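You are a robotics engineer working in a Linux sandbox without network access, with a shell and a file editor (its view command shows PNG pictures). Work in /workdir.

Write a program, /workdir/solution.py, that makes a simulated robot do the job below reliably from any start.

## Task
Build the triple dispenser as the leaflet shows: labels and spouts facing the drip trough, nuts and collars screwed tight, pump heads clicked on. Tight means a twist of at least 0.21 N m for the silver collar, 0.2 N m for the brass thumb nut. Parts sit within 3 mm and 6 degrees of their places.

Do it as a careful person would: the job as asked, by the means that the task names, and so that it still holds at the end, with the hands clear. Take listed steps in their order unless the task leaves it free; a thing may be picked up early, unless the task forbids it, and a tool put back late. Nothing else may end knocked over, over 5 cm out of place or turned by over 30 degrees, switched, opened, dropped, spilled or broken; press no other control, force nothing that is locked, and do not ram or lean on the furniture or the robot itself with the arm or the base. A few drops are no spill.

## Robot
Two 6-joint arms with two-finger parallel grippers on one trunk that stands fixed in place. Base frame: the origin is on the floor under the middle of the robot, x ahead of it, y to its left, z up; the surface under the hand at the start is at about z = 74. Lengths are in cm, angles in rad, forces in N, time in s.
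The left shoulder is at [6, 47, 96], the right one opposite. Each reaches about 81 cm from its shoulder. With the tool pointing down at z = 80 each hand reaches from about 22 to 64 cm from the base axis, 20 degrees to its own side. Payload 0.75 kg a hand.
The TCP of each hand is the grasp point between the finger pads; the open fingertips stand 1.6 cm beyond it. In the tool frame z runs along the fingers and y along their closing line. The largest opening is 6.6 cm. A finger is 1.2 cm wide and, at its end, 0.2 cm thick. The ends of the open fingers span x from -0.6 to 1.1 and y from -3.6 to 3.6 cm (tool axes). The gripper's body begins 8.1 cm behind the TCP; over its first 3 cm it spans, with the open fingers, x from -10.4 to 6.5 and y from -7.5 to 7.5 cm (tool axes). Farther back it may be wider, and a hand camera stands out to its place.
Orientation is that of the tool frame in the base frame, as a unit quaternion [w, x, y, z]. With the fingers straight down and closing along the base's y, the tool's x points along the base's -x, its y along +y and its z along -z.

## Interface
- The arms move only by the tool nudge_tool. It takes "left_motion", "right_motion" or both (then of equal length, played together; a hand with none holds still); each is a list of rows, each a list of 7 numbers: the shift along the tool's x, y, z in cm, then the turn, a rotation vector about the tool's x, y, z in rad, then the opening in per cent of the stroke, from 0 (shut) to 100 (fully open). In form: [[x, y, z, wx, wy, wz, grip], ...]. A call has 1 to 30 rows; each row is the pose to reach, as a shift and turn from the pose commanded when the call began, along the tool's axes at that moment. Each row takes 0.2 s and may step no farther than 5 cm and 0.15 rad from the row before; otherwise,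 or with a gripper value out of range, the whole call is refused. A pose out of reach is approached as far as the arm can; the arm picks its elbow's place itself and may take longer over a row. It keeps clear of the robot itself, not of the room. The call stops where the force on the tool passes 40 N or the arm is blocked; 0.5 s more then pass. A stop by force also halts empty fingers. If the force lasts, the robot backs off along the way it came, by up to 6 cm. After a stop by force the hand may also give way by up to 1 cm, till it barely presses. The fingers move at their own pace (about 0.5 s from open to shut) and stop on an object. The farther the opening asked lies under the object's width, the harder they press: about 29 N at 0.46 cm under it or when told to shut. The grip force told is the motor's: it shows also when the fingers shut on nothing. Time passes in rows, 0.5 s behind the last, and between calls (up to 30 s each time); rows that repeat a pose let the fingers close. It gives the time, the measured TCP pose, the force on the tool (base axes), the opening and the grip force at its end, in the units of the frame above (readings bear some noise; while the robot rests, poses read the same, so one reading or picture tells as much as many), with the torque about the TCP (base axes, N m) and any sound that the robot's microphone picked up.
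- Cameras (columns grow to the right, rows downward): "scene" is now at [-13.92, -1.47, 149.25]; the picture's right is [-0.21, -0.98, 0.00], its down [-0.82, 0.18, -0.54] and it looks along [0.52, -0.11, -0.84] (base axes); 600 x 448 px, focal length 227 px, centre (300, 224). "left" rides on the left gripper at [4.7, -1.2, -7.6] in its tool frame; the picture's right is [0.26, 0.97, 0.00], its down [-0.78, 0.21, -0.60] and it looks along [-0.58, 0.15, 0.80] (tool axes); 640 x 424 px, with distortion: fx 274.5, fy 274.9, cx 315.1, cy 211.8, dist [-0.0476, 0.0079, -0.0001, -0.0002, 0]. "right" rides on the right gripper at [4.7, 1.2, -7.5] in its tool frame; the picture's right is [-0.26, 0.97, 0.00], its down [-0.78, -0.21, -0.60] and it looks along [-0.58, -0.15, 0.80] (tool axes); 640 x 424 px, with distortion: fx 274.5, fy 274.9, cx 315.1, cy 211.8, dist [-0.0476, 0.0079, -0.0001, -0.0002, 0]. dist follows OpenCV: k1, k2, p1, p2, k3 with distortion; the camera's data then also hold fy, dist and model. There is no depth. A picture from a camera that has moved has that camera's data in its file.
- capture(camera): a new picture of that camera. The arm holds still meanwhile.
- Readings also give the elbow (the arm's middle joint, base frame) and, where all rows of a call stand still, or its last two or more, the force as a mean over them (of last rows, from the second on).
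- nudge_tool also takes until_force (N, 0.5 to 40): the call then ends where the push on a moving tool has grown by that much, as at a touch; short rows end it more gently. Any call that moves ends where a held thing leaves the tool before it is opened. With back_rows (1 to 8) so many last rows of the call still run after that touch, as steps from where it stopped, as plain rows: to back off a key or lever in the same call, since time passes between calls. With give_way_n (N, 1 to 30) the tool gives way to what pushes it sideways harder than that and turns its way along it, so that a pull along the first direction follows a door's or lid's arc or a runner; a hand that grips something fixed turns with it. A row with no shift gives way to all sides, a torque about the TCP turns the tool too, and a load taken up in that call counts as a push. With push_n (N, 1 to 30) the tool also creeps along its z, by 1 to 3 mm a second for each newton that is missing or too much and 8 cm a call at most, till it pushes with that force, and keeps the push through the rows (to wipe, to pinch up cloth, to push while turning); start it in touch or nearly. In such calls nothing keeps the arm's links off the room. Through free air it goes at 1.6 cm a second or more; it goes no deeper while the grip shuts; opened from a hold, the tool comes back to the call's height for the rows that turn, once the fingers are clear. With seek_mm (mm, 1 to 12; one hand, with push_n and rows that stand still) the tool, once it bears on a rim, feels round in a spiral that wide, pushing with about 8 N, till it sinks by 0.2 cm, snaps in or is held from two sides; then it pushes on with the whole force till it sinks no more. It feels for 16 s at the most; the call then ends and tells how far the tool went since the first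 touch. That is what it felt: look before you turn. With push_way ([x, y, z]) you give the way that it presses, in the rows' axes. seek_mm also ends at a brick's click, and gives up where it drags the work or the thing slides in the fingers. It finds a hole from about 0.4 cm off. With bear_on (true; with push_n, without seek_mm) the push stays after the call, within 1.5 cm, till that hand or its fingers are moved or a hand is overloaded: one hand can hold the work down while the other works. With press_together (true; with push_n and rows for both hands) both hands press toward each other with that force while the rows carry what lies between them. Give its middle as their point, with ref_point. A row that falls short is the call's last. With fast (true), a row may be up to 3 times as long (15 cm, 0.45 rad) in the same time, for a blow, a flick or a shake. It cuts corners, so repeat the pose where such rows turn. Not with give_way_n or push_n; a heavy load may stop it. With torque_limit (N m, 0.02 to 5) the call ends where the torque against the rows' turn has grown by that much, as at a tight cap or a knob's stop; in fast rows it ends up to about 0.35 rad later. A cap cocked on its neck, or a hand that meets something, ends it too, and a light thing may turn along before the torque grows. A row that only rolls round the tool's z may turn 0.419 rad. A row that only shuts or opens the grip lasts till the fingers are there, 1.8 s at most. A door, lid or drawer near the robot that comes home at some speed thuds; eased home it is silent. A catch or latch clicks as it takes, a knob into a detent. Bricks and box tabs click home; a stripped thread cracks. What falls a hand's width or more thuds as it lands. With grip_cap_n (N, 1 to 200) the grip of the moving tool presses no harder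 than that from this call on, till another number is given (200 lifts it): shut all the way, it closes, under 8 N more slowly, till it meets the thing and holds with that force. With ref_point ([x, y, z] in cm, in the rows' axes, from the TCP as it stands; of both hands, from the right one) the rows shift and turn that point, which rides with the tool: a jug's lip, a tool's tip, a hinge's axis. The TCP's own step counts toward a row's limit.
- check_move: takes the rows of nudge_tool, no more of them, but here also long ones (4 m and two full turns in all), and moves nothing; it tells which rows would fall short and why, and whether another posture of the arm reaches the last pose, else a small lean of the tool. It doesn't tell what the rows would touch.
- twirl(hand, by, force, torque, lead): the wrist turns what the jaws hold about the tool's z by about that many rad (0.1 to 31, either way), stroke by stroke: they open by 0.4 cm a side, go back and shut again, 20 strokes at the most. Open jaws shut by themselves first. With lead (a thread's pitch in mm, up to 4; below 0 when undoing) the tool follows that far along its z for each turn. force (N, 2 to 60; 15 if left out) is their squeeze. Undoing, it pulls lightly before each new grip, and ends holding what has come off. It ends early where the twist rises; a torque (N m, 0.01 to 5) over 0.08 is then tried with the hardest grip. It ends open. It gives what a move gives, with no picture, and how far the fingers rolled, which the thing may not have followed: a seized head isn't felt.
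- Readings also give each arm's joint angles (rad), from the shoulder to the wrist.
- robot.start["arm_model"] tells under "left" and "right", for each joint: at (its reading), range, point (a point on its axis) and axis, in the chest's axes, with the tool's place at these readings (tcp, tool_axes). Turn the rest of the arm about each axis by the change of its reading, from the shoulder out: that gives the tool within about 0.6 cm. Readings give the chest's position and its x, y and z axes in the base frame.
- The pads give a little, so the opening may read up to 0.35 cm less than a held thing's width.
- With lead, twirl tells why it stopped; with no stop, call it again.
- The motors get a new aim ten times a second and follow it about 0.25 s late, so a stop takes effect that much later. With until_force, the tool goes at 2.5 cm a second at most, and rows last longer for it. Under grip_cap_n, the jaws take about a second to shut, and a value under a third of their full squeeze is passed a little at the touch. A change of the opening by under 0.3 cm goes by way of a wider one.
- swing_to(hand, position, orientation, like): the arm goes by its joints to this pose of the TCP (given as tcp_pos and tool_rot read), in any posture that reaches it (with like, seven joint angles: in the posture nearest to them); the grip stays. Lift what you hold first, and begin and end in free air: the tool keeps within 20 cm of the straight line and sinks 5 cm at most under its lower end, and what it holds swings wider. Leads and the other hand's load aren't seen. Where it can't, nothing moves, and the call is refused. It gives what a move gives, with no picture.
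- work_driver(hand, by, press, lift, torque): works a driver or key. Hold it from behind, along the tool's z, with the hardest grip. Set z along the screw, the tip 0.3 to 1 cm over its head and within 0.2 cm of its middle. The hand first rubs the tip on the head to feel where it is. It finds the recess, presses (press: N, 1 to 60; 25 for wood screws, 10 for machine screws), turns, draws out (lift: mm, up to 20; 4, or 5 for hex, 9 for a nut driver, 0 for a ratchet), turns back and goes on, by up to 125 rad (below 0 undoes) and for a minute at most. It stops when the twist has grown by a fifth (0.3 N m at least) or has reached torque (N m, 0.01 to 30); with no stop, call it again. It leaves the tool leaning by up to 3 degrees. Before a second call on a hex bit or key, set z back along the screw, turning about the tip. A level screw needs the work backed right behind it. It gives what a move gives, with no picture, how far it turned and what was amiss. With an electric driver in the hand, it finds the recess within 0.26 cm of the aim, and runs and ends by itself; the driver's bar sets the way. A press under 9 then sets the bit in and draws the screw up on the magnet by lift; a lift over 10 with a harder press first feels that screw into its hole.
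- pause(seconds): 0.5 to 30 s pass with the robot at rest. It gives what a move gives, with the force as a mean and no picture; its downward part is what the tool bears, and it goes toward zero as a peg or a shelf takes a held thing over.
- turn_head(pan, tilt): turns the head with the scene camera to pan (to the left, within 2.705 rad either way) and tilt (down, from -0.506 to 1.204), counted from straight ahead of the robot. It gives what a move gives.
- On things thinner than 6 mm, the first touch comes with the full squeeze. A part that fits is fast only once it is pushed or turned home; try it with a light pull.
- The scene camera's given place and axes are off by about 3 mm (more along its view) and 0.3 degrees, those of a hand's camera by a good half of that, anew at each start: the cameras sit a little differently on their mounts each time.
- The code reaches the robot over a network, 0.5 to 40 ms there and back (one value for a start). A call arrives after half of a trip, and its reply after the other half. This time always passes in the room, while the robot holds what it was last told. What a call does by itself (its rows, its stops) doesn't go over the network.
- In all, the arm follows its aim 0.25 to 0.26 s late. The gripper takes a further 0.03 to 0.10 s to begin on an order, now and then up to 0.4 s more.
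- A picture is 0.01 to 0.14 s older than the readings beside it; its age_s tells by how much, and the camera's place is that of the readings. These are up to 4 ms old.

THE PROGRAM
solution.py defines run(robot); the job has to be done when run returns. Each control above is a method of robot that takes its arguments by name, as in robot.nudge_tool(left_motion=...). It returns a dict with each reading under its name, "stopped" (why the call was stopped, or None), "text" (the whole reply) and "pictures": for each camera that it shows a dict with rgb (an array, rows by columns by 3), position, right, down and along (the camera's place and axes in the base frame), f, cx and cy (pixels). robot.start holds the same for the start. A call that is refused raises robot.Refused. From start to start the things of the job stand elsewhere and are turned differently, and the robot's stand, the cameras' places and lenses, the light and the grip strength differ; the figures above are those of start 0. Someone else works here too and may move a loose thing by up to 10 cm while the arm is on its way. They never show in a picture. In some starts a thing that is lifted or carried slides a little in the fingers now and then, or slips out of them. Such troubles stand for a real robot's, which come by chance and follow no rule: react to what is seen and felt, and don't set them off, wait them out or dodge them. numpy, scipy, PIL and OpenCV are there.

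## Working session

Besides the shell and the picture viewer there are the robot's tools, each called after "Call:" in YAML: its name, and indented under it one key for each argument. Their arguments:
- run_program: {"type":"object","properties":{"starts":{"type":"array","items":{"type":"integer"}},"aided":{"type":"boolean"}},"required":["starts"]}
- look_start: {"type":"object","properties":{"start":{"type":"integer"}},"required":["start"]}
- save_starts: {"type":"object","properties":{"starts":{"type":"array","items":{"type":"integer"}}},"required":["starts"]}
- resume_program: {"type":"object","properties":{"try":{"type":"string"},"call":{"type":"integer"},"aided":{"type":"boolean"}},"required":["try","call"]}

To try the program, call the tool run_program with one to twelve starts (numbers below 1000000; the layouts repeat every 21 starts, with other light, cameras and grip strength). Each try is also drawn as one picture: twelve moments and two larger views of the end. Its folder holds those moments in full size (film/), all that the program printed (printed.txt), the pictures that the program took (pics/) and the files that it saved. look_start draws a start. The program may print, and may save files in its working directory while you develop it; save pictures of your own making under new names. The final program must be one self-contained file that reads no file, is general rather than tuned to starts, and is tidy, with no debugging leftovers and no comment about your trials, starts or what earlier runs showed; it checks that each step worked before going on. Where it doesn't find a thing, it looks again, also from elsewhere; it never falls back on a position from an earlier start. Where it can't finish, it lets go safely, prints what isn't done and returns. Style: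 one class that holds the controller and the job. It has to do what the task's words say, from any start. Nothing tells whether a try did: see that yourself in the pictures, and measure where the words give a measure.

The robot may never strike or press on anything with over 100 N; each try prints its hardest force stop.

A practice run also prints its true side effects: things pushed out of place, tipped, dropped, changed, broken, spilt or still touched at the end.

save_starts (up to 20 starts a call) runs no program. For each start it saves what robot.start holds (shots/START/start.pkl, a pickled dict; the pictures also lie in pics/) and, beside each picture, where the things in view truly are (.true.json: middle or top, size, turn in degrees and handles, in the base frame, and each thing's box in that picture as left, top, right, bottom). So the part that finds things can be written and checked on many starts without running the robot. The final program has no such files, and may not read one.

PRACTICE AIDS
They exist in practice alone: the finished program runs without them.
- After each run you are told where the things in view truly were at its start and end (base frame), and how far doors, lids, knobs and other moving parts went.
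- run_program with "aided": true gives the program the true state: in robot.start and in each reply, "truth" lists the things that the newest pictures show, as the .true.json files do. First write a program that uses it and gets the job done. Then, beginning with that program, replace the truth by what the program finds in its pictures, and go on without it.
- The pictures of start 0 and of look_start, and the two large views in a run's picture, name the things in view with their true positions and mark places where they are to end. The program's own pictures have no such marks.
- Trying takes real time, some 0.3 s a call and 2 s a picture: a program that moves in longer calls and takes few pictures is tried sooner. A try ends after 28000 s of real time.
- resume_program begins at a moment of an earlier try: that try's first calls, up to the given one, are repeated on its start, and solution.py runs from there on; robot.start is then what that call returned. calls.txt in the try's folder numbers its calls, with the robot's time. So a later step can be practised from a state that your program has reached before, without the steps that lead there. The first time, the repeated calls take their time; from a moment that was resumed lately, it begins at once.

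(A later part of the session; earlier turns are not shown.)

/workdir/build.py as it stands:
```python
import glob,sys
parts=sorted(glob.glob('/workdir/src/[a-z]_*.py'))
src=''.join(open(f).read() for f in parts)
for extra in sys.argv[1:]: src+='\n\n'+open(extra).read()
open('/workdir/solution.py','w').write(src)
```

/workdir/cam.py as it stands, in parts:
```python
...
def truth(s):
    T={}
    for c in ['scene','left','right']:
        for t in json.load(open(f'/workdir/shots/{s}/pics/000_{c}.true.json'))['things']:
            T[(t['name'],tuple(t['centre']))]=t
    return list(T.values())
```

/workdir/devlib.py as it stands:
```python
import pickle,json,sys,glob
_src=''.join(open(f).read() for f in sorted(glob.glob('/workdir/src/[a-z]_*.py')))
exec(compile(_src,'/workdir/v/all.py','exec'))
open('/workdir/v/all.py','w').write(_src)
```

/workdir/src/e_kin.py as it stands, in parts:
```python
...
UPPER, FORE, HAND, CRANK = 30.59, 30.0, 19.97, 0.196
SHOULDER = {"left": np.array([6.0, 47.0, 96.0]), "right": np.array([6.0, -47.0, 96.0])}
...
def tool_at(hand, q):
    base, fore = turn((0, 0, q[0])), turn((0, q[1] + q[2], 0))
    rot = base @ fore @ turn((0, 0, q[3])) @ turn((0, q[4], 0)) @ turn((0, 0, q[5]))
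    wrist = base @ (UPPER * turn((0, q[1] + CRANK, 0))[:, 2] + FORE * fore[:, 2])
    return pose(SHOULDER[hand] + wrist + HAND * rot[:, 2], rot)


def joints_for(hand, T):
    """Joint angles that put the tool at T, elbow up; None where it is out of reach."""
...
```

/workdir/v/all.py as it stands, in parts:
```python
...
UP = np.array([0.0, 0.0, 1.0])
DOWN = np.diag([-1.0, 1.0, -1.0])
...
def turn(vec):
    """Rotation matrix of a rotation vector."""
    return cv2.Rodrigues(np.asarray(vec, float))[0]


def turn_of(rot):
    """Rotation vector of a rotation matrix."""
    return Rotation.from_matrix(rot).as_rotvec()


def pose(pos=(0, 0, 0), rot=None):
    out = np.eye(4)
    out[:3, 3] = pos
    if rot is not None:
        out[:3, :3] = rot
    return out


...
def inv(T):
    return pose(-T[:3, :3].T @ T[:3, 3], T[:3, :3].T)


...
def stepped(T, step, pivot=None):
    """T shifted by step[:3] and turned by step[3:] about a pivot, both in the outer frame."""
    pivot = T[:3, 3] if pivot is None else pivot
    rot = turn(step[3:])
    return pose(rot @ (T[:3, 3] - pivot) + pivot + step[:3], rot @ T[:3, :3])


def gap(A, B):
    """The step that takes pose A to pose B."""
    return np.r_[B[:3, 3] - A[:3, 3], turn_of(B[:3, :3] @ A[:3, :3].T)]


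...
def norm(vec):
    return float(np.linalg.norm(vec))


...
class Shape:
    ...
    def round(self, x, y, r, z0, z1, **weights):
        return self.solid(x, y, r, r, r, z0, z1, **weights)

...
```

View /workdir/start0/pics/000_scene.png

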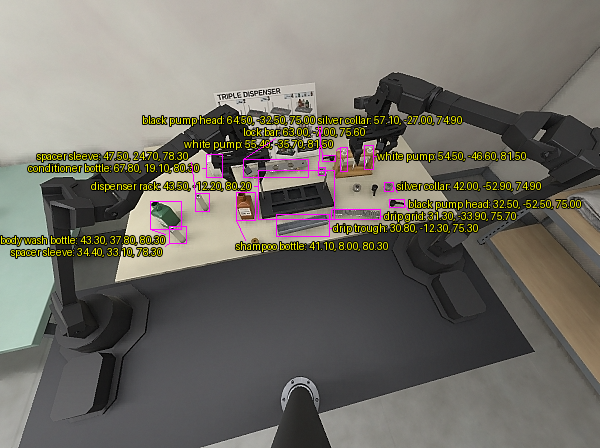

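```bash
cd /workdir && cat ba.py t1shapes.py cam.py show.py && ls exp runs && cat solution.py | tail -80
```

```text
from devlib import *
def openmask(v,h):
    P=[np.array([(0,280),(60,259),(220,170),(234,195),(189,424),(0,424)]),np.array([(396,125),(640,140),(640,424),(542,424),(397,156)])]
    for p in P:
        if h=='left': p=np.c_[630-p[:,0],p[:,1]]; p[p[:,0]<0,0]=0; p[p[:,0]>=630,0]=640
        cv2.fillPoly(v.free,[p.astype(np.int32)],0)
def coarse(v,items,R=36,angs=(-.06,-.04,-.02,0,.02,.04,.06)):
    "turn the camera so that the items' edges match"
    best=None;T0=v.T.copy()
    o=[outline(v,s,T) for s,T in items]
    px=np.vstack([a[1] for a in o]);n=np.vstack([a[2] for a in o]);w=np.concatenate([a[3] for a in o])
    if len(px)<20: return 0
    k=np.linspace(0,len(px)-1,min(200,len(px))).astype(int);px,n,w=px[k],n[k],w[k]
    g=np.arange(-R,R+1,2.);sh=np.stack(np.meshgrid(g,g),-1).reshape(-1,2);c=px.mean(0)
    for a in angs:
        M=turn((0,0,a))[:2,:2];P=(px-c)@M.T+c
        G=P[:,None]+sh
        ac,al=v.contrast(G,n@M.T);s=np.maximum(np.sqrt((ac**2).mean(-1))-1.2*np.sqrt((al**2).mean(-1)),0)/(v.sample(v.level,G)+1)*v.sample(v.free,G)
        sc=(s/(s+.03)*w[:,None]).sum(0)/w.sum();i=sc.argmax()
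        if best is None or sc[i]>best[0]: best=(sc[i],P+sh[i])
    A=v.rays(px);B=v.rays(best[1]);A/=np.linalg.norm(A,axis=1)[:,None];B/=np.linalg.norm(B,axis=1)[:,None]
    v.T[:3,:3]=Rotation.align_vectors(A,B)[0].as_matrix()@v.T[:3,:3]
    return best[0]
def fitcam(v,items,reaches=(8,6,4,3,2,2,1.5),sp=1.,sr=.06):
    T0=v.T.copy()
    for r in reaches:
        o=[outline(v,s,T,[b for b in items if b[1] is not T]) for s,T in items]
        X,px,n,w=(np.concatenate([a[i] for a in o]) for i in range(4))
        d,c=v.nearest_edges(px,n,r);J=-pull(v,X,n,v.T[:3,3]);P=np.diag([sp**-2]*3+[sr**-2]*3);x=np.zeros(6)
        for it in range(4):
            e=d-J@x;W=w*c/(1+(e/(.3*r))**2)**2/(.3*r)**2*.3
            x=np.linalg.solve(J.T@(J*W[:,None])+P,J.T@(W*d)+P@gap(v.T,T0))
        v.T=stepped(v.T,x)
    return len(px),float((w*c*(abs(e)<1)).sum()/w.sum()),float(np.median(abs(e)))
def draw(v,items,sc=2,g=.6,crop=None):
    im=(255*(v.rgb[...,::-1]/255.)**g).astype(np.uint8)
    im=cv2.resize(im,None,fx=sc,fy=sc,interpolation=cv2.INTER_CUBIC)
    allp=[]
    for s,T in items:
        X,px,n,w=outline(v,s,T,[b for b in items if b[1] is not T]);allp.append(px)
        for p in px: cv2.circle(im,tuple(np.round(((p+.5)*sc-.5)*8).astype(int)),8,(0,0,255),-1,cv2.LINE_AA,3)
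    if crop:
        c=np.vstack(allp).mean(0)*sc
        im=cv2.getRectSubPix(im,crop,tuple(map(float,np.round(c))))
    return im
def sheet(ims,n,name='v/a.png'):
    ims=list(ims)
    while len(ims)%n: ims.append(ims[0]*0)
    cv2.imwrite(name,np.vstack([np.hstack(ims[i:i+n]) for i in range(0,len(ims),n)]))
def fitparams(make,P,free,obs,reaches=(3,2,2,1.5,1.5),sp=1.,sr=.06,verbose=True):
    "obs: list of (view,T,others); adjusts shape parameters and the cameras together"
    P=dict(P)
    for r in reaches:
        S=make(**P);Sd=[make(**{**P,k:P[k]+1e-4}) for k in free]
        H=np.eye(len(free))*4;b=np.zeros(len(free));keep=[]
        for v,T,others in obs:
            eye=apply(inv(T),v.T[:3,3]);L=S.edges(eye)[0]
            X,px,n,w=outline(v,S,T,others)
            if len(X)==0: continue
            LX=apply(T,L);idx=[np.argmin(((LX-x)**2).sum(1)) for x in X]
            F=pull(v,X,n,v.T[:3,3]);Jp=[]
            for s in Sd:
                L2=s.edges(eye)[0]
                Jp.append((((L2-L)[idx]@T[:3,:3].T)*F[:,:3]).sum(1)/1e-4 if L2.shape==L.shape else 0*w)
            Jp=np.array(Jp).T
            for s2,T2 in others:
                X2,px2,n2,w2=outline(v,s2,T2,[(S,T)])
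                if len(X2): F=np.vstack([F,pull(v,X2,n2,v.T[:3,3])]);Jp=np.vstack([Jp,np.zeros((len(X2),len(free)))]);px=np.vstack([px,px2]);n=np.vstack([n,n2]);w=np.r_[w,w2]
            d,c=v.nearest_edges(px,n,r);W=w*c/(1+(d/(.4*r))**2)**2
            Jc=-F;Pc=np.diag([sp**-2]*3+[sr**-2]*3);Hc=Jc.T@(Jc*W[:,None])+Pc;Hx=Jc.T@(Jp*W[:,None]);bc=Jc.T@(W*d)
            if hasattr(v,'T0'): bc+=Pc@gap(v.T,v.T0)
            H+=Jp.T@(Jp*W[:,None])-Hx.T@np.linalg.solve(Hc,Hx);b+=Jp.T@(W*d)-Hx.T@np.linalg.solve(Hc,bc);keep.append((v,Hc,Hx,bc))
        x=np.linalg.solve(H,b)
        for k,dx in zip(free,x): P[k]+=dx
        for v,Hc,Hx,bc in keep: v.T=stepped(v.T,np.linalg.solve(Hc,bc-Hx@x))
    if verbose: print({k:float(round(P[k],2)) for k,s in zip(free,np.sqrt(np.diag(np.linalg.inv(H))))})
    return P
from devlib import *
def rack(A=14.8,B=6.25,H=2.1,py=2.24,pa=2.71,pb=2.71,sp=7.0,pz=.75,ty=-3.46,ta=10.12,tb=1.92,tz=.75,rx=12.8,ry=2.25,rr=.39,top=12.5,fz=.22):
    s=Shape()
    s.filler(-A,A,-B,B,0,min(pz,tz))
    for y0,y1 in ((-B,ty-tb),(ty+tb,py-pb),(py+pb,B)): s.filler(-A,A,y0,y1,0,H)
    for x0,x1 in ((-A,-sp-pa),(-sp+pa,-pa),(pa,sp-pa),(sp+pa,A)): s.filler(x0,x1,ty+tb,B,0,H)
    for x0,x1 in ((-A,-ta),(ta,A)): s.filler(x0,x1,-B,B,0,H)
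    s.rim(0,0,A,B,0,H).rim(0,0,A,B,0,fz)
    s.rim(0,ty,ta,tb,0,H).rim(0,ty,ta,tb,0,tz,.5)
    for k in (-1,0,1): s.rim(k*sp,py,pa,pb,0,H).rim(k*sp,py,pa,pb,0,pz,.5)
    for k in (-1,1): s.round(k*rx,ry,rr,H,top,foot=0)
    return s
def trough(A=10.,B=1.8,H=2.55,w=.3,fz=.3):
    s=Shape()
    for k in (-1,1): s.filler(-A+.2,A-.2,*sorted((k*B,k*(B-w))),0,H).filler(*sorted((k*A,k*(A-w))),-B+.2,B-.2,0,H)
    s.filler(-A+.2,A-.2,-B,B,0,fz)
    s.rim(0,0,A,B,.4,H).rim(0,0,A,B,.4,.05).rim(0,0,A-w,B-w,.1,H).rim(0,0,A-w,B-w,.1,fz,.3)
    s.walls.append((0,0,A,B,.4,0,H,1));return s
def grid(A=9.5,B=1.4,H=2.0,kx=3.5,kr=.8,top=3.4,s0=7.,sp=.8,sw=.2,sb=1.):
    s=Shape().solid(0,0,A,B,0,H-.2,H,foot=0,wall=0)
    for k in (-1,1): s.round(k*kx,0,kr,H,top,foot=.3)
    for g in (-1,0,1):
        for j in range(-2,3):
            for e in (-1,1): s.line((g*s0+j*sp+e*sw,-sb,H),(g*s0+j*sp+e*sw,sb,H),.3);s.line((g*s0+j*sp-.1,e*sb,H),(g*s0+j*sp+.1,e*sb,H),.3)
    return s
def bottle(A=2.6,r=.5,H=9.2,nr=1.25,ni=.95,top=12.6,nz=10.2,la=2.,l0=2.,l1=7.):
    s=Shape().solid(0,0,A,A,r,0,H).round(0,0,nr,nz,top).ring(0,0,ni,top).solid(0,0,1.8,1.8,.5,H,H+.4,0,0,0)
    for k in (-1,1): s.line((k*la,-A,l0),(k*la,-A,l1))
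    return s.line((-la,-A,l0),(la,-A,l0)).line((-la,-A,l1),(la,-A,l1))
def sleeve(R=1.05,ri=.5,H=8.6): return Shape().round(0,0,R,0,H).ring(0,0,ri,H)
def nut(R=1.3,ri=.42,H=1.4): return Shape().round(0,0,R,0,H).ring(0,0,ri,H)
def collar(R=1.65,ri=.75,H=1.8): return Shape().round(0,0,R,0,H).ring(0,0,ri,H)
def head(R=1.2,H=2.,w=.33,z0=1.3,z1=1.9,L=4.6): return Shape().round(0,0,R,0,H).solid(0,-(L+1)/2,w,(L-1)/2,0,z0,z1)
def bar(A=14.6,B=2.2,R=1.5,r=.5,rx=12.8):
    s=Shape().solid(0,0,A,B,0,0,.5)
    for k in (-1,0,1): s.ring(7*k,0,R,.5)
    return s.ring(rx,0,r,.5).ring(-rx,0,r,.5)
def pump(fr=1.25,fz=9.7,br=.65,bz=11.3,sr=.3,top=12.9): return Shape().round(0,0,fr,fz-.15,fz).round(0,0,br,fz,bz).round(0,0,sr,bz,top)
def stand(A=8.5,B=2.,z0=9.6,z1=10.6,a=8.5,b=3.5,h=.8): return Shape().solid(0,0,A,B,0,z0,z1).solid(0,0,a,b,0,0,h)
import numpy as np,cv2,json,pickle
def loadpic(path):
    d=json.load(open(path[:-4]+'.json')); d['rgb']=cv2.imread(path)[...,::-1].copy()
    for k in ('position','right','down','along'): d[k]=np.array(d[k],float)
    return d
def proj(p,X):
    X=np.asarray(X,float)-p['position']
    z=X@p['along']; x=X@p['right']/z; y=X@p['down']/z
    if 'dist' in p:
        k1,k2,p1,p2,k3=p['dist']; r2=x*x+y*y; g=1+k1*r2+k2*r2*r2+k3*r2**3
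        x,y=x*g+2*p1*x*y+p2*(r2+2*x*x), y*g+p1*(r2+2*y*y)+2*p2*x*y
    return np.stack([p['cx']+p['f']*x,p['cy']+p.get('fy',p['f'])*y],-1)
def truth(s):
    T={}
    for c in ['scene','left','right']:
        for t in json.load(open(f'/workdir/shots/{s}/pics/000_{c}.true.json'))['things']:
            T[(t['name'],tuple(t['centre']))]=t
    return list(T.values())
import cv2,numpy as np,sys,pickle
st,log=pickle.load(open(sys.argv[1],'rb'))
ids=[int(a) for a in sys.argv[2].split(',')]
sc=float(sys.argv[3]) if len(sys.argv)>3 else 1
g=float(sys.argv[4]) if len(sys.argv)>4 else 1
n=int(1920//(640*sc))
ims=[]
for i in ids:
    im=log[i]['pic']['rgb'][...,::-1]
    im=(255*(im/255.)**g).astype(np.uint8)
    im=cv2.resize(im,None,fx=sc,fy=sc,interpolation=cv2.INTER_CUBIC)
    cv2.putText(im,str(i),(5,25),0,0.8,(0,0,255),2); ims.append(im)
while len(ims)%n: ims.append(ims[0]*0)
cv2.imwrite('v/a.png',np.vstack([np.hstack(ims[i:i+n]) for i in range(0,len(ims),n)]))
exp:
fric.py
fric2.py
grip.py

runs:
002_start1
003_start0
004_start0
005_start0
006_start0
007_start0
007_start3


def pull(view, points, normals, pivot):
    """How far edge points move along their normals for a step of their body about a pivot."""
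    seen = apply(inv(view.T), points)
    scale = normals * view.focal / seen[:, 2:]
    force = np.c_[scale, -(scale * seen[:, :2]).sum(1) / seen[:, 2]] @ view.T[:3, :3].T
    return np.c_[force, np.cross(points - pivot, force)]


# ------------------------------------------------------------------ arm geometry

UPPER, FORE, HAND, CRANK = 30.59, 30.0, 19.97, 0.196
SHOULDER = {"left": np.array([6.0, 47.0, 96.0]), "right": np.array([6.0, -47.0, 96.0])}


def joints_of(hand, readings):
    """The six joint angles, with the left arm's counted like the right arm's."""
    q = np.delete(np.asarray(readings, float), 2)
    return q * (-1, 1, 1, -1, 1, -1) if hand == "left" else q


def tool_at(hand, q):
    base, fore = turn((0, 0, q[0])), turn((0, q[1] + q[2], 0))
    rot = base @ fore @ turn((0, 0, q[3])) @ turn((0, q[4], 0)) @ turn((0, 0, q[5]))
    wrist = base @ (UPPER * turn((0, q[1] + CRANK, 0))[:, 2] + FORE * fore[:, 2])
    return pose(SHOULDER[hand] + wrist + HAND * rot[:, 2], rot)


def joints_for(hand, T):
    """Joint angles that put the tool at T, elbow up; None where it is out of reach."""
    wrist = T[:3, 3] - HAND * T[:3, 2] - SHOULDER[hand]
    span = norm(wrist)
    if not 12 < span < UPPER + FORE:
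        return None
    bend = np.arccos((span ** 2 - UPPER ** 2 - FORE ** 2) / (2 * UPPER * FORE))
    upper = np.arccos(wrist[2] / span) - np.arctan2(FORE * np.sin(bend), UPPER + FORE * np.cos(bend))
    base = np.arctan2(wrist[1], wrist[0])
    rest = (turn((0, 0, base)) @ turn((0, upper + bend, 0))).T @ T[:3, :3]
    return np.array([base, upper - CRANK, bend + CRANK, np.arctan2(rest[1, 2], rest[0, 2]),
                     np.arccos(np.clip(rest[2, 2], -1, 1)), np.arctan2(rest[2, 1], -rest[2, 0])])


import pickle,time
def quat(R):
    x,y,z,w=Rotation.from_matrix(R).as_quat(); return [float(w),float(x),float(y),float(z)]
def run(robot):
    log=[];cmd={};t0=time.time()
    def rec(tag,r):
        for h in cmd: log.append(dict(h=h,tag=tag,cmd=cmd[h].copy(),r={k:v for k,v in r.items() if k not in('pictures','truth','text')}))
    def swing(h,T):
        r=robot.swing_to(hand=h,position=T[:3,3].tolist(),orientation=quat(T[:3,:3]));cmd[h]=T.copy();rec('swing',r)
    def goj(q,tag,hold=0):
        n=int(np.ceil(max(np.abs(q-joints_for('right',cmd['right'])).max()/.045,1)));mv={}
        for h in ('left','right'):
            qq=q*(-1,1,1,-1,1,-1) if h=='left' else q
            q0=joints_for(h,cmd[h]);rows=[]
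            for k in list(range(1,n+1))+[n]*hold:
                T=tool_at(h,q0+(qq-q0)*k/n);D=inv(cmd[h])@T;rows.append([*map(float,D[:3,3]),*map(float,turn_of(D[:3,:3])),100])
            cmd[h]=T;mv[h+'_motion']=rows
        rec(tag,robot.nudge_tool(**mv))
    def P(r,z,tilt,side=0): return joints_for('right',pose((6+r,-47,z),turn((np.radians(side),0,0))@turn((0,-np.radians(tilt),0))@DOWN))
    swing('left',pose((40,47,105),DOWN));swing('right',pose((40,-47,105),DOWN))
    rng=np.random.default_rng(0)
    goj(P(45,95,0),'far')
    for k in range(10): goj(P(45,95,0),'still')
    for k in range(4): rec('pause',robot.pause(seconds=1))
    for s in (1,-1):
        for k in range(22): goj(joints_for('right',cmd['right'])+s*np.array([.001,.002,-.002,.001,.001,.001]),'creep')
    for r,z,t,sd in [(45,95,0,0),(35,95,0,0),(25,95,0,0),(28,103,0,0),(40,105,0,0),(50,100,0,0),(53,94,0,0),(56,93,0,0),(58,95,15,0),(50,95,25,0),(62,95,25,0),(66,98,40,0),(55,100,40,0),(45,98,20,25),(38,98,-20,0),(25,100,0,0)]:
        q=P(r,z,t,sd);goj(q,'far')
        for k in range(5):
            sg=rng.choice([-1,1],6) if k%2==0 else -sg
            goj(q+sg*[.015,.035,.035,.02,.02,.02],'rand',hold=1)
    for r,z,t,sd in [(25,82,0,0),(20,80,0,0)]:
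        q=P(r,z,t,sd);q[0]=-.5;goj(P(25,98,0)+[-.5,0,0,0,0,0],'far');goj(q,'far')
        for k in range(5):
            sg=rng.choice([-1,1],6) if k%2==0 else -sg
            goj(q+sg*[.015,.035,.035,.02,.02,.02],'rand',hold=1)
    pickle.dump(log,open('mv.pkl','wb'));print(time.time()-t0)
```

```bash
cd /workdir && python show.py runs/004_start0/log.pkl 0,4,8,12,16,20,24,28,32,36,40,44 0.6 1.0 2>&1 | tail -3; cat shots/0/pics/*scene*.true.json | head -c 1500
```

```text
{"time_s": 0.0, "things": [{"name": "dispenser rack", "centre": [43.5, -12.2, 80.2], "size": [29.6, 12.5, 12.5], "yaw": -90.0, "tilt": 0, "foot_top_z": [74.0, 86.5], "box": [258, 170, 334, 219]}, {"name": "shampoo bottle", "centre": [41.1, 8.0, 80.3], "size": [5.2, 5.2, 12.6], "yaw": -99.0, "tilt": 0, "foot_top_z": [74.0, 86.6], "box": [236, 192, 255, 220]}, {"name": "white pump", "centre": [55.4, -35.7, 81.5], "size": [2.5, 2.5, 12.9], "yaw": 86.0, "tilt": 0, "foot_top_z": [75.1, 88.0], "box": [340, 147, 347, 171]}, {"name": "conditioner bottle", "centre": [67.8, 19.1, 80.3], "size": [5.2, 5.2, 12.6], "yaw": -175.0, "tilt": 0, "foot_top_z": [74.0, 86.6], "box": [206, 154, 222, 177]}, {"name": "white pump", "centre": [55.0, -41.2, 81.5], "size": [2.5, 2.5, 12.9], "yaw": 86.0, "tilt": 0, "foot_top_z": [75.1, 88.0]}, {"name": "body wash bottle", "centre": [43.3, 37.8, 80.3], "size": [5.2, 5.2, 12.6], "yaw": -125.0, "tilt": 0, "foot_top_z": [74.0, 86.6], "box": [150, 201, 181, 229]}, {"name": "white pump", "centre": [54.5, -46.6, 81.5], "size": [2.5, 2.5, 12.9], "yaw": 86.0, "tilt": 0, "foot_top_z": [75.1, 88.0], "box": [364, 145, 373, 169]}, {"name": "spacer sleeve", "centre": [34.4, 33.1, 78.3], "size": [2.1, 2.1, 8.6], "yaw": 102.0, "tilt": 0, "foot_top_z": [74.0, 82.6], "box": [169, 226, 186, 243]},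 {"name": "spacer sleeve", "centre": [47.5, 24.7, 78.3], "size": [2.1, 2.1, 8.6], "yaw": 85.0, "tilt": 0, "foot_top_z": [74.0, 82.6], "box": [195, 193, 209, 211]}, {"name": "lock 
```

View /workdir/v/a.png

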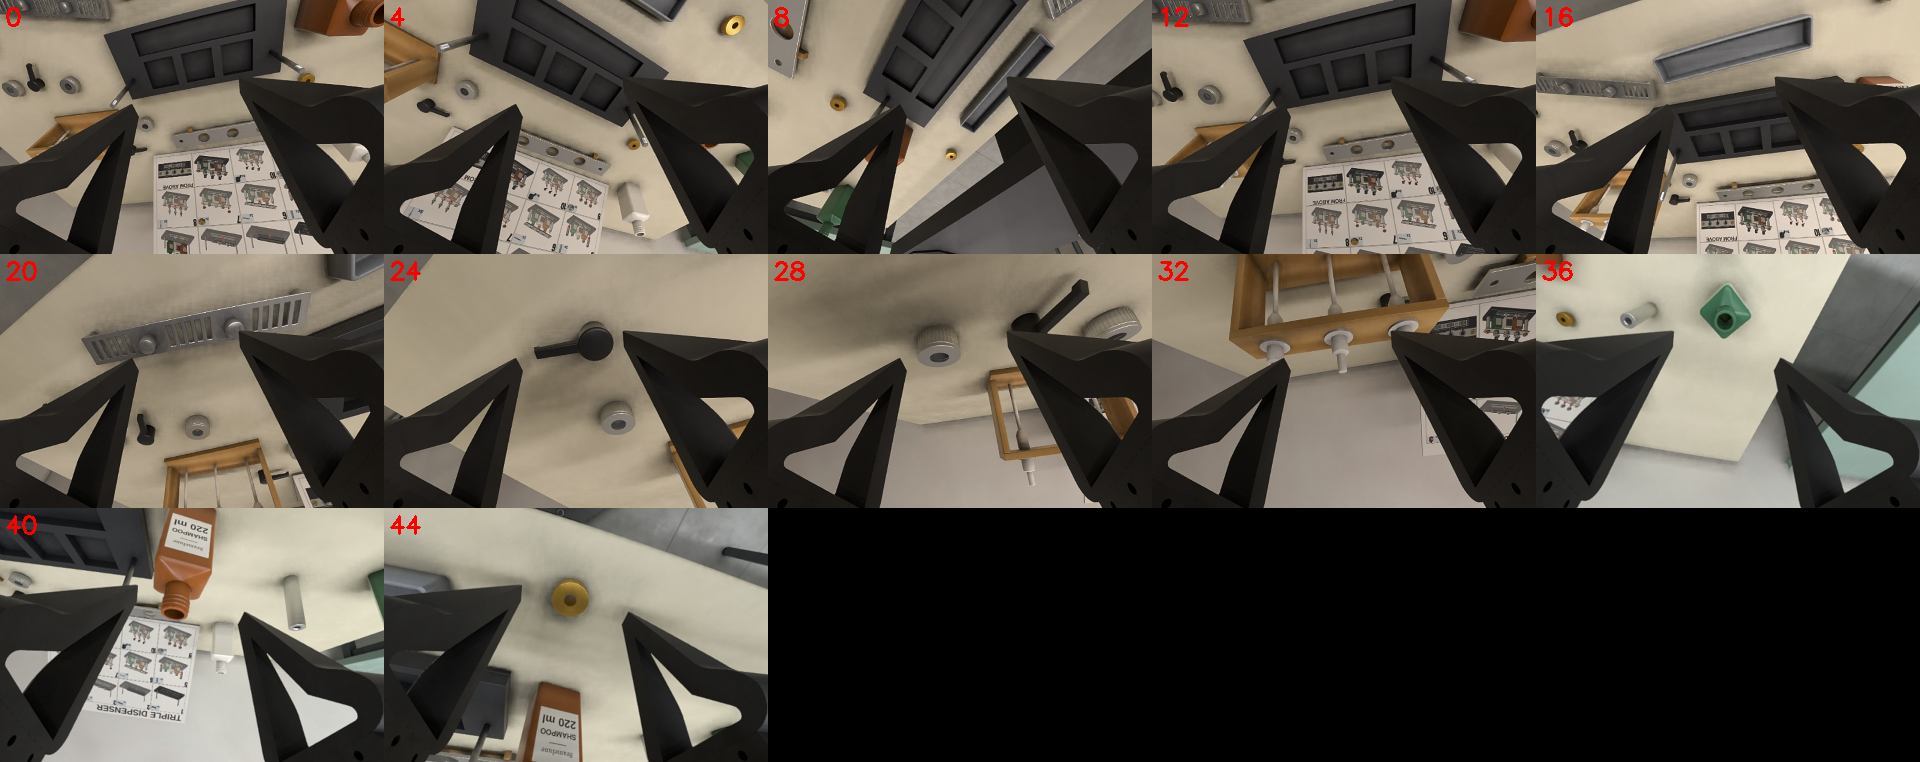

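```bash
cd /workdir && python - <<'E'
import pickle,numpy as np
from cam import *
for s in range(20):
    st=pickle.load(open(f'shots/{s}/start.pkl','rb'))
    T=truth(s)
    b=[t for t in T if t['name']=='lock bar']; r=[t for t in T if 'rack' in t['name']]
    p=[t['centre'][:2] for t in T if t['name']=='white pump']
    print(s,np.round(st['left_tcp_pos']),np.round(st['right_tcp_pos']),'bar',b and (b[0]['centre'][:2],b[0]['yaw']),'rack',r[0]['centre'][:2],r[0]['yaw'],'pump',[round(float(np.hypot(a-6,c+47))) for a,c in p])
print(st.keys()); print(st['text'][:1500])
E
```

```text
0 [35.  4. 99.] [ 31. -32. 104.] bar ([63.0, -7.0], -89.0) rack [43.5, -12.2] -90.0 pump [51, 49, 49]
1 [ 33.  12. 104.] [ 26. -11. 108.] bar ([66.3, 6.6], -88.0) rack [51.9, 4.1] -92.0 pump [54, 51, 48]
2 [ 33.  13. 104.] [ 40. -12.  97.] bar ([58.4, 7.3], -83.0) rack [45.8, 6.7] -92.0 pump [61, 57, 54]
3 [35.  3. 97.] [ 40. -40. 106.] bar ([61.2, -12.8], -90.0) rack [46.4, -12.6] 83.0 pump [46, 46, 47]
4 [ 35.   6. 102.] [ 41. -30. 100.] bar ([59.2, 9.2], -100.0) rack [45.1, 6.0] -93.0 pump [57, 54, 51]
5 [35.  6. 97.] [ 42. -38. 102.] bar ([68.3, -15.4], -91.0) rack [53.2, -0.7] -93.0 pump [55, 52, 49]
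6 [35.  5. 99.] [ 31. -17. 108.] bar ([61.1, -4.6], -89.0) rack [47.5, -1.0] -87.0 pump [48, 45, 44]
7 [ 27.   9. 108.] [ 37. -24. 100.] bar ([60.8, 9.0], -85.0) rack [46.8, 4.0] -93.0 pump [58, 55, 53]
8 [ 29.   3. 104.] [ 35. -23. 108.] bar ([60.0, -3.1], -83.0) rack [45.7, -8.7] -86.0 pump [45, 45, 46]
9 [ 34.  11. 100.] [ 32. -14. 106.] bar ([64.4, 7.0], -90.0) rack [51.9, 2.3] -95.0 pump [56, 53, 51]
10 [ 29.   2. 105.] [ 33. -26. 109.] bar ([63.7, -2.3], -85.0) rack [47.2, -5.2] 95.0 pump [53, 52, 51]
11 [ 27.   9. 107.] [ 36. -22. 107.] bar ([60.7, 8.4], -97.0) rack [45.9, 3.3] 83.0 pump [56, 54, 53]
12 [ 28.   5. 105.] [ 41. -32.  99.] bar ([58.6, 4.5], -85.0) rack [42.3, 6.0] 101.0 pump [53, 50, 47]
13 [ 34.  10. 104.] [ 31. -17. 108.] bar ([62.5, -3.0], -78.0) rack [48.0, 0.2] -96.0 pump [58, 55, 53]
14 [ 33.  12. 101.] [ 34. -24. 108.] bar ([59.4, -2.2], -87.0) rack [47.4, -5.5] -92.0 pump [68, 66, 64]
15 [ 34.   7. 100.] [ 35. -23. 105.] bar ([61.8, 3.5], -94.0) rack [48.3, 0.9] -94.0 pump [69, 66, 64]
16 [35. -1. 97.] [ 32. -31. 102.] bar ([59.5, -8.0], -90.0) rack [42.3, -12.2] -100.0 pump [56, 55, 55]
17 [ 35.   4. 102.] [ 39. -26. 106.] bar ([59.7, -6.8], -92.0) rack [44.1, -9.0] -97.0 pump [55, 53, 52]
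18 [ 35.   7. 101.] [ 32. -26. 106.] bar ([64.6, 3.9], -89.0) rack [53.1, -0.2] -89.0 pump [62, 60, 59]
19 [34.  8. 97.] [ 40. -26. 104.] bar ([55.4, -8.9], -86.0) rack [43.6, -7.5] -89.0 pump [57, 56, 54]
dict_keys(['stopped', 'text', 'clock', 'left_tcp_pos', 'left_tool_rot', 'left_ft_force', 'left_wrist_torque', 'left_grip_width', 'left_gripper_force', 'left_joint angles', 'left_elbow', 'right_tcp_pos', 'right_tool_rot', 'right_ft_force', 'right_wrist_torque', 'right_grip_width', 'right_gripper_force', 'right_joint angles', 'right_elbow', 'chest position', 'chest axes', 'head pan, tilt', 'pictures', 'arm_model'])
clock: 0.0
left_tcp_pos: [34.34, 7.88, 96.96]
left_tool_rot: [-0.005, 0.002, 1.0, 0.005]
left_ft_force: [0.3, 0.3, 0.6]
left_wrist_torque: [0.0, 0.0, 0.03]
left_grip_width: 6.59
left_gripper_force: 0.0
left_joint angles: [0.942, 0.466, 0.0, 1.213, 0.002, 1.48, 0.937]
left_elbow: [16.95, 31.82, 120.02]
right_tcp_pos: [39.96, -25.7, 104.06]
right_tool_rot: [-0.006, -0.002, 1.0, -0.004]
right_ft_force: [0.1, -0.5, -0.6]
right_wrist_torque: [0.0, -0.02, -0.01]
right_grip_width: 6.61
right_gripper_force: 0.0
right_joint angles: [0.56, 0.15, 0.0, 1.445, -0.002, 1.562, 0.557]
right_elbow: [14.62, -41.6, 124.77]
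chest position: [-0.0, -0.0, 96.01]
chest axes: [[1.0, 0.0, 0.0], [0.0, 1.0, 0.0], [0.0, 0.0, 1.0]]
head pan, tilt: [0.059, 0.745]
```

```bash
cd /workdir && cat >> src/e_kin.py <<'E'


LOWEST = np.array([-2.95, -1.7, 0.3, -2.0, 0.2, -2.95])
HIGHEST = np.array([2.95, 1.2, 3.0, 2.0, 2.15, 2.95])


def posture(hand, T):
    """Joint angles for T that keep clear of the joints' ends and of a straight wrist, else None."""
    q = joints_for(hand, T)
    return q if q is not None and (q > LOWEST).all() and (q < HIGHEST).all() else None


def jacobian(hand, q, point=None):
    """The step of the tool, about a point on it, for each joint's turn."""
    base = turn((0, 0, q[0]))
    fore = base @ turn((0, q[1] + q[2], 0))
    tool = tool_at(hand, q)
    elbow = SHOULDER[hand] + UPPER * (base @ turn((0, q[1] + CRANK, 0)))[:, 2]
    wrist = elbow + FORE * fore[:, 2]
    axes = np.array([UP, base[:, 1], base[:, 1], fore[:, 2], fore @ turn((0, 0, q[3]))[:, 1], tool[:3, 2]])
    pivots = np.array([SHOULDER[hand], SHOULDER[hand], elbow, wrist, wrist, wrist])
    return np.vstack([np.cross(axes, (tool[:3, 3] if point is None else point) - pivots).T, axes.T])


def lag_of(q):
    """How far each command has to lead its joint: the steady part, and the part due to friction."""
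    upper, fore, tool = np.sin([q[1] + CRANK, q[1] + q[2], q[1] + q[2] + q[4]])
    steady = np.array([0, 33 - 17 * upper - 45 * fore - 3 * tool, 21 - 28 * fore, 0, -2, 0])
    friction = np.array([3.5, max(6, 8 * upper + 11 * fore + 2 * tool - 2), 10, 5, 5, 6])
    return steady / 1000, friction / 1000
E
cat > exp/survey.py <<'E'
import pickle,time
def quat(R):
    x,y,z,w=Rotation.from_matrix(R).as_quat(); return [float(w),float(x),float(y),float(z)]
def run(robot):
    log=[];cmd={};t0=time.time();last=[robot.start]
    def strip(r): return {k:v for k,v in r.items() if k not in('pictures','text')}
    def read(h):
        w,x,y,z=last[0][h+'_tool_rot']; return pose(last[0][h+'_tcp_pos'],Rotation.from_quat([x,y,z,w]).as_matrix())
    for h in('left','right'):
        cmd[h]=pose(read(h)[:3,3]+(0,0,1),DOWN);last[0]=robot.swing_to(hand=h,position=cmd[h][:3,3].tolist(),orientation=quat(DOWN))
    def go(**goals):
        n=max(int(np.ceil(max(norm(gap(cmd[h],T)[:3])/2.6,norm(gap(cmd[h],T)[3:])/.08,1))) for h,T in goals.items());mv={}
        for h,G in goals.items():
            g=gap(cmd[h],G);rows=[]
            for k in range(1,n+1):
                D=inv(cmd[h])@stepped(cmd[h],g*(1-np.cos(np.pi*k/n))/2);rows.append([*map(float,D[:3,3]),*map(float,turn_of(D[:3,:3])),100])
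            cmd[h]=G;mv[h+'_motion']=rows+[rows[-1]]
        last[0]=robot.nudge_tool(**mv)
        if last[0]['stopped']: print(last[0]['stopped'])
    def pic(c):
        r=robot.capture(camera=c);log.append(dict(h=c,r=strip(last[0]),pic=r['pictures'][c],truth=r.get('truth')))
    def P(s,x,y,z,t): return pose((x,s*y,z),turn((0,-np.radians(t),0))@DOWN)
    go(left=P(1,28,56,106,0),right=P(-1,28,56,106,0))
    last[0]=robot.turn_head(pan=0,tilt=.9);pic('scene')
    for a in [(29,38,105,0),(42,38,104,5),(52,38,103,15)]:
        go(left=P(1,*a),right=P(-1,*a));pic('left');pic('right')
    for h,s in(('left',1),('right',-1)):
        for a in [(44,16,102,14),(30,14,103,0)]:
            go(**{h:P(s,*a)});pic(h)
        go(**{h:P(s,28,56,106,0)})
    pic('scene')
    pickle.dump((strip(robot.start),log),open('log.pkl','wb'));print(time.time()-t0,last[0]['clock'])
E
python build.py exp/survey.py
```

```text
(no output)
```

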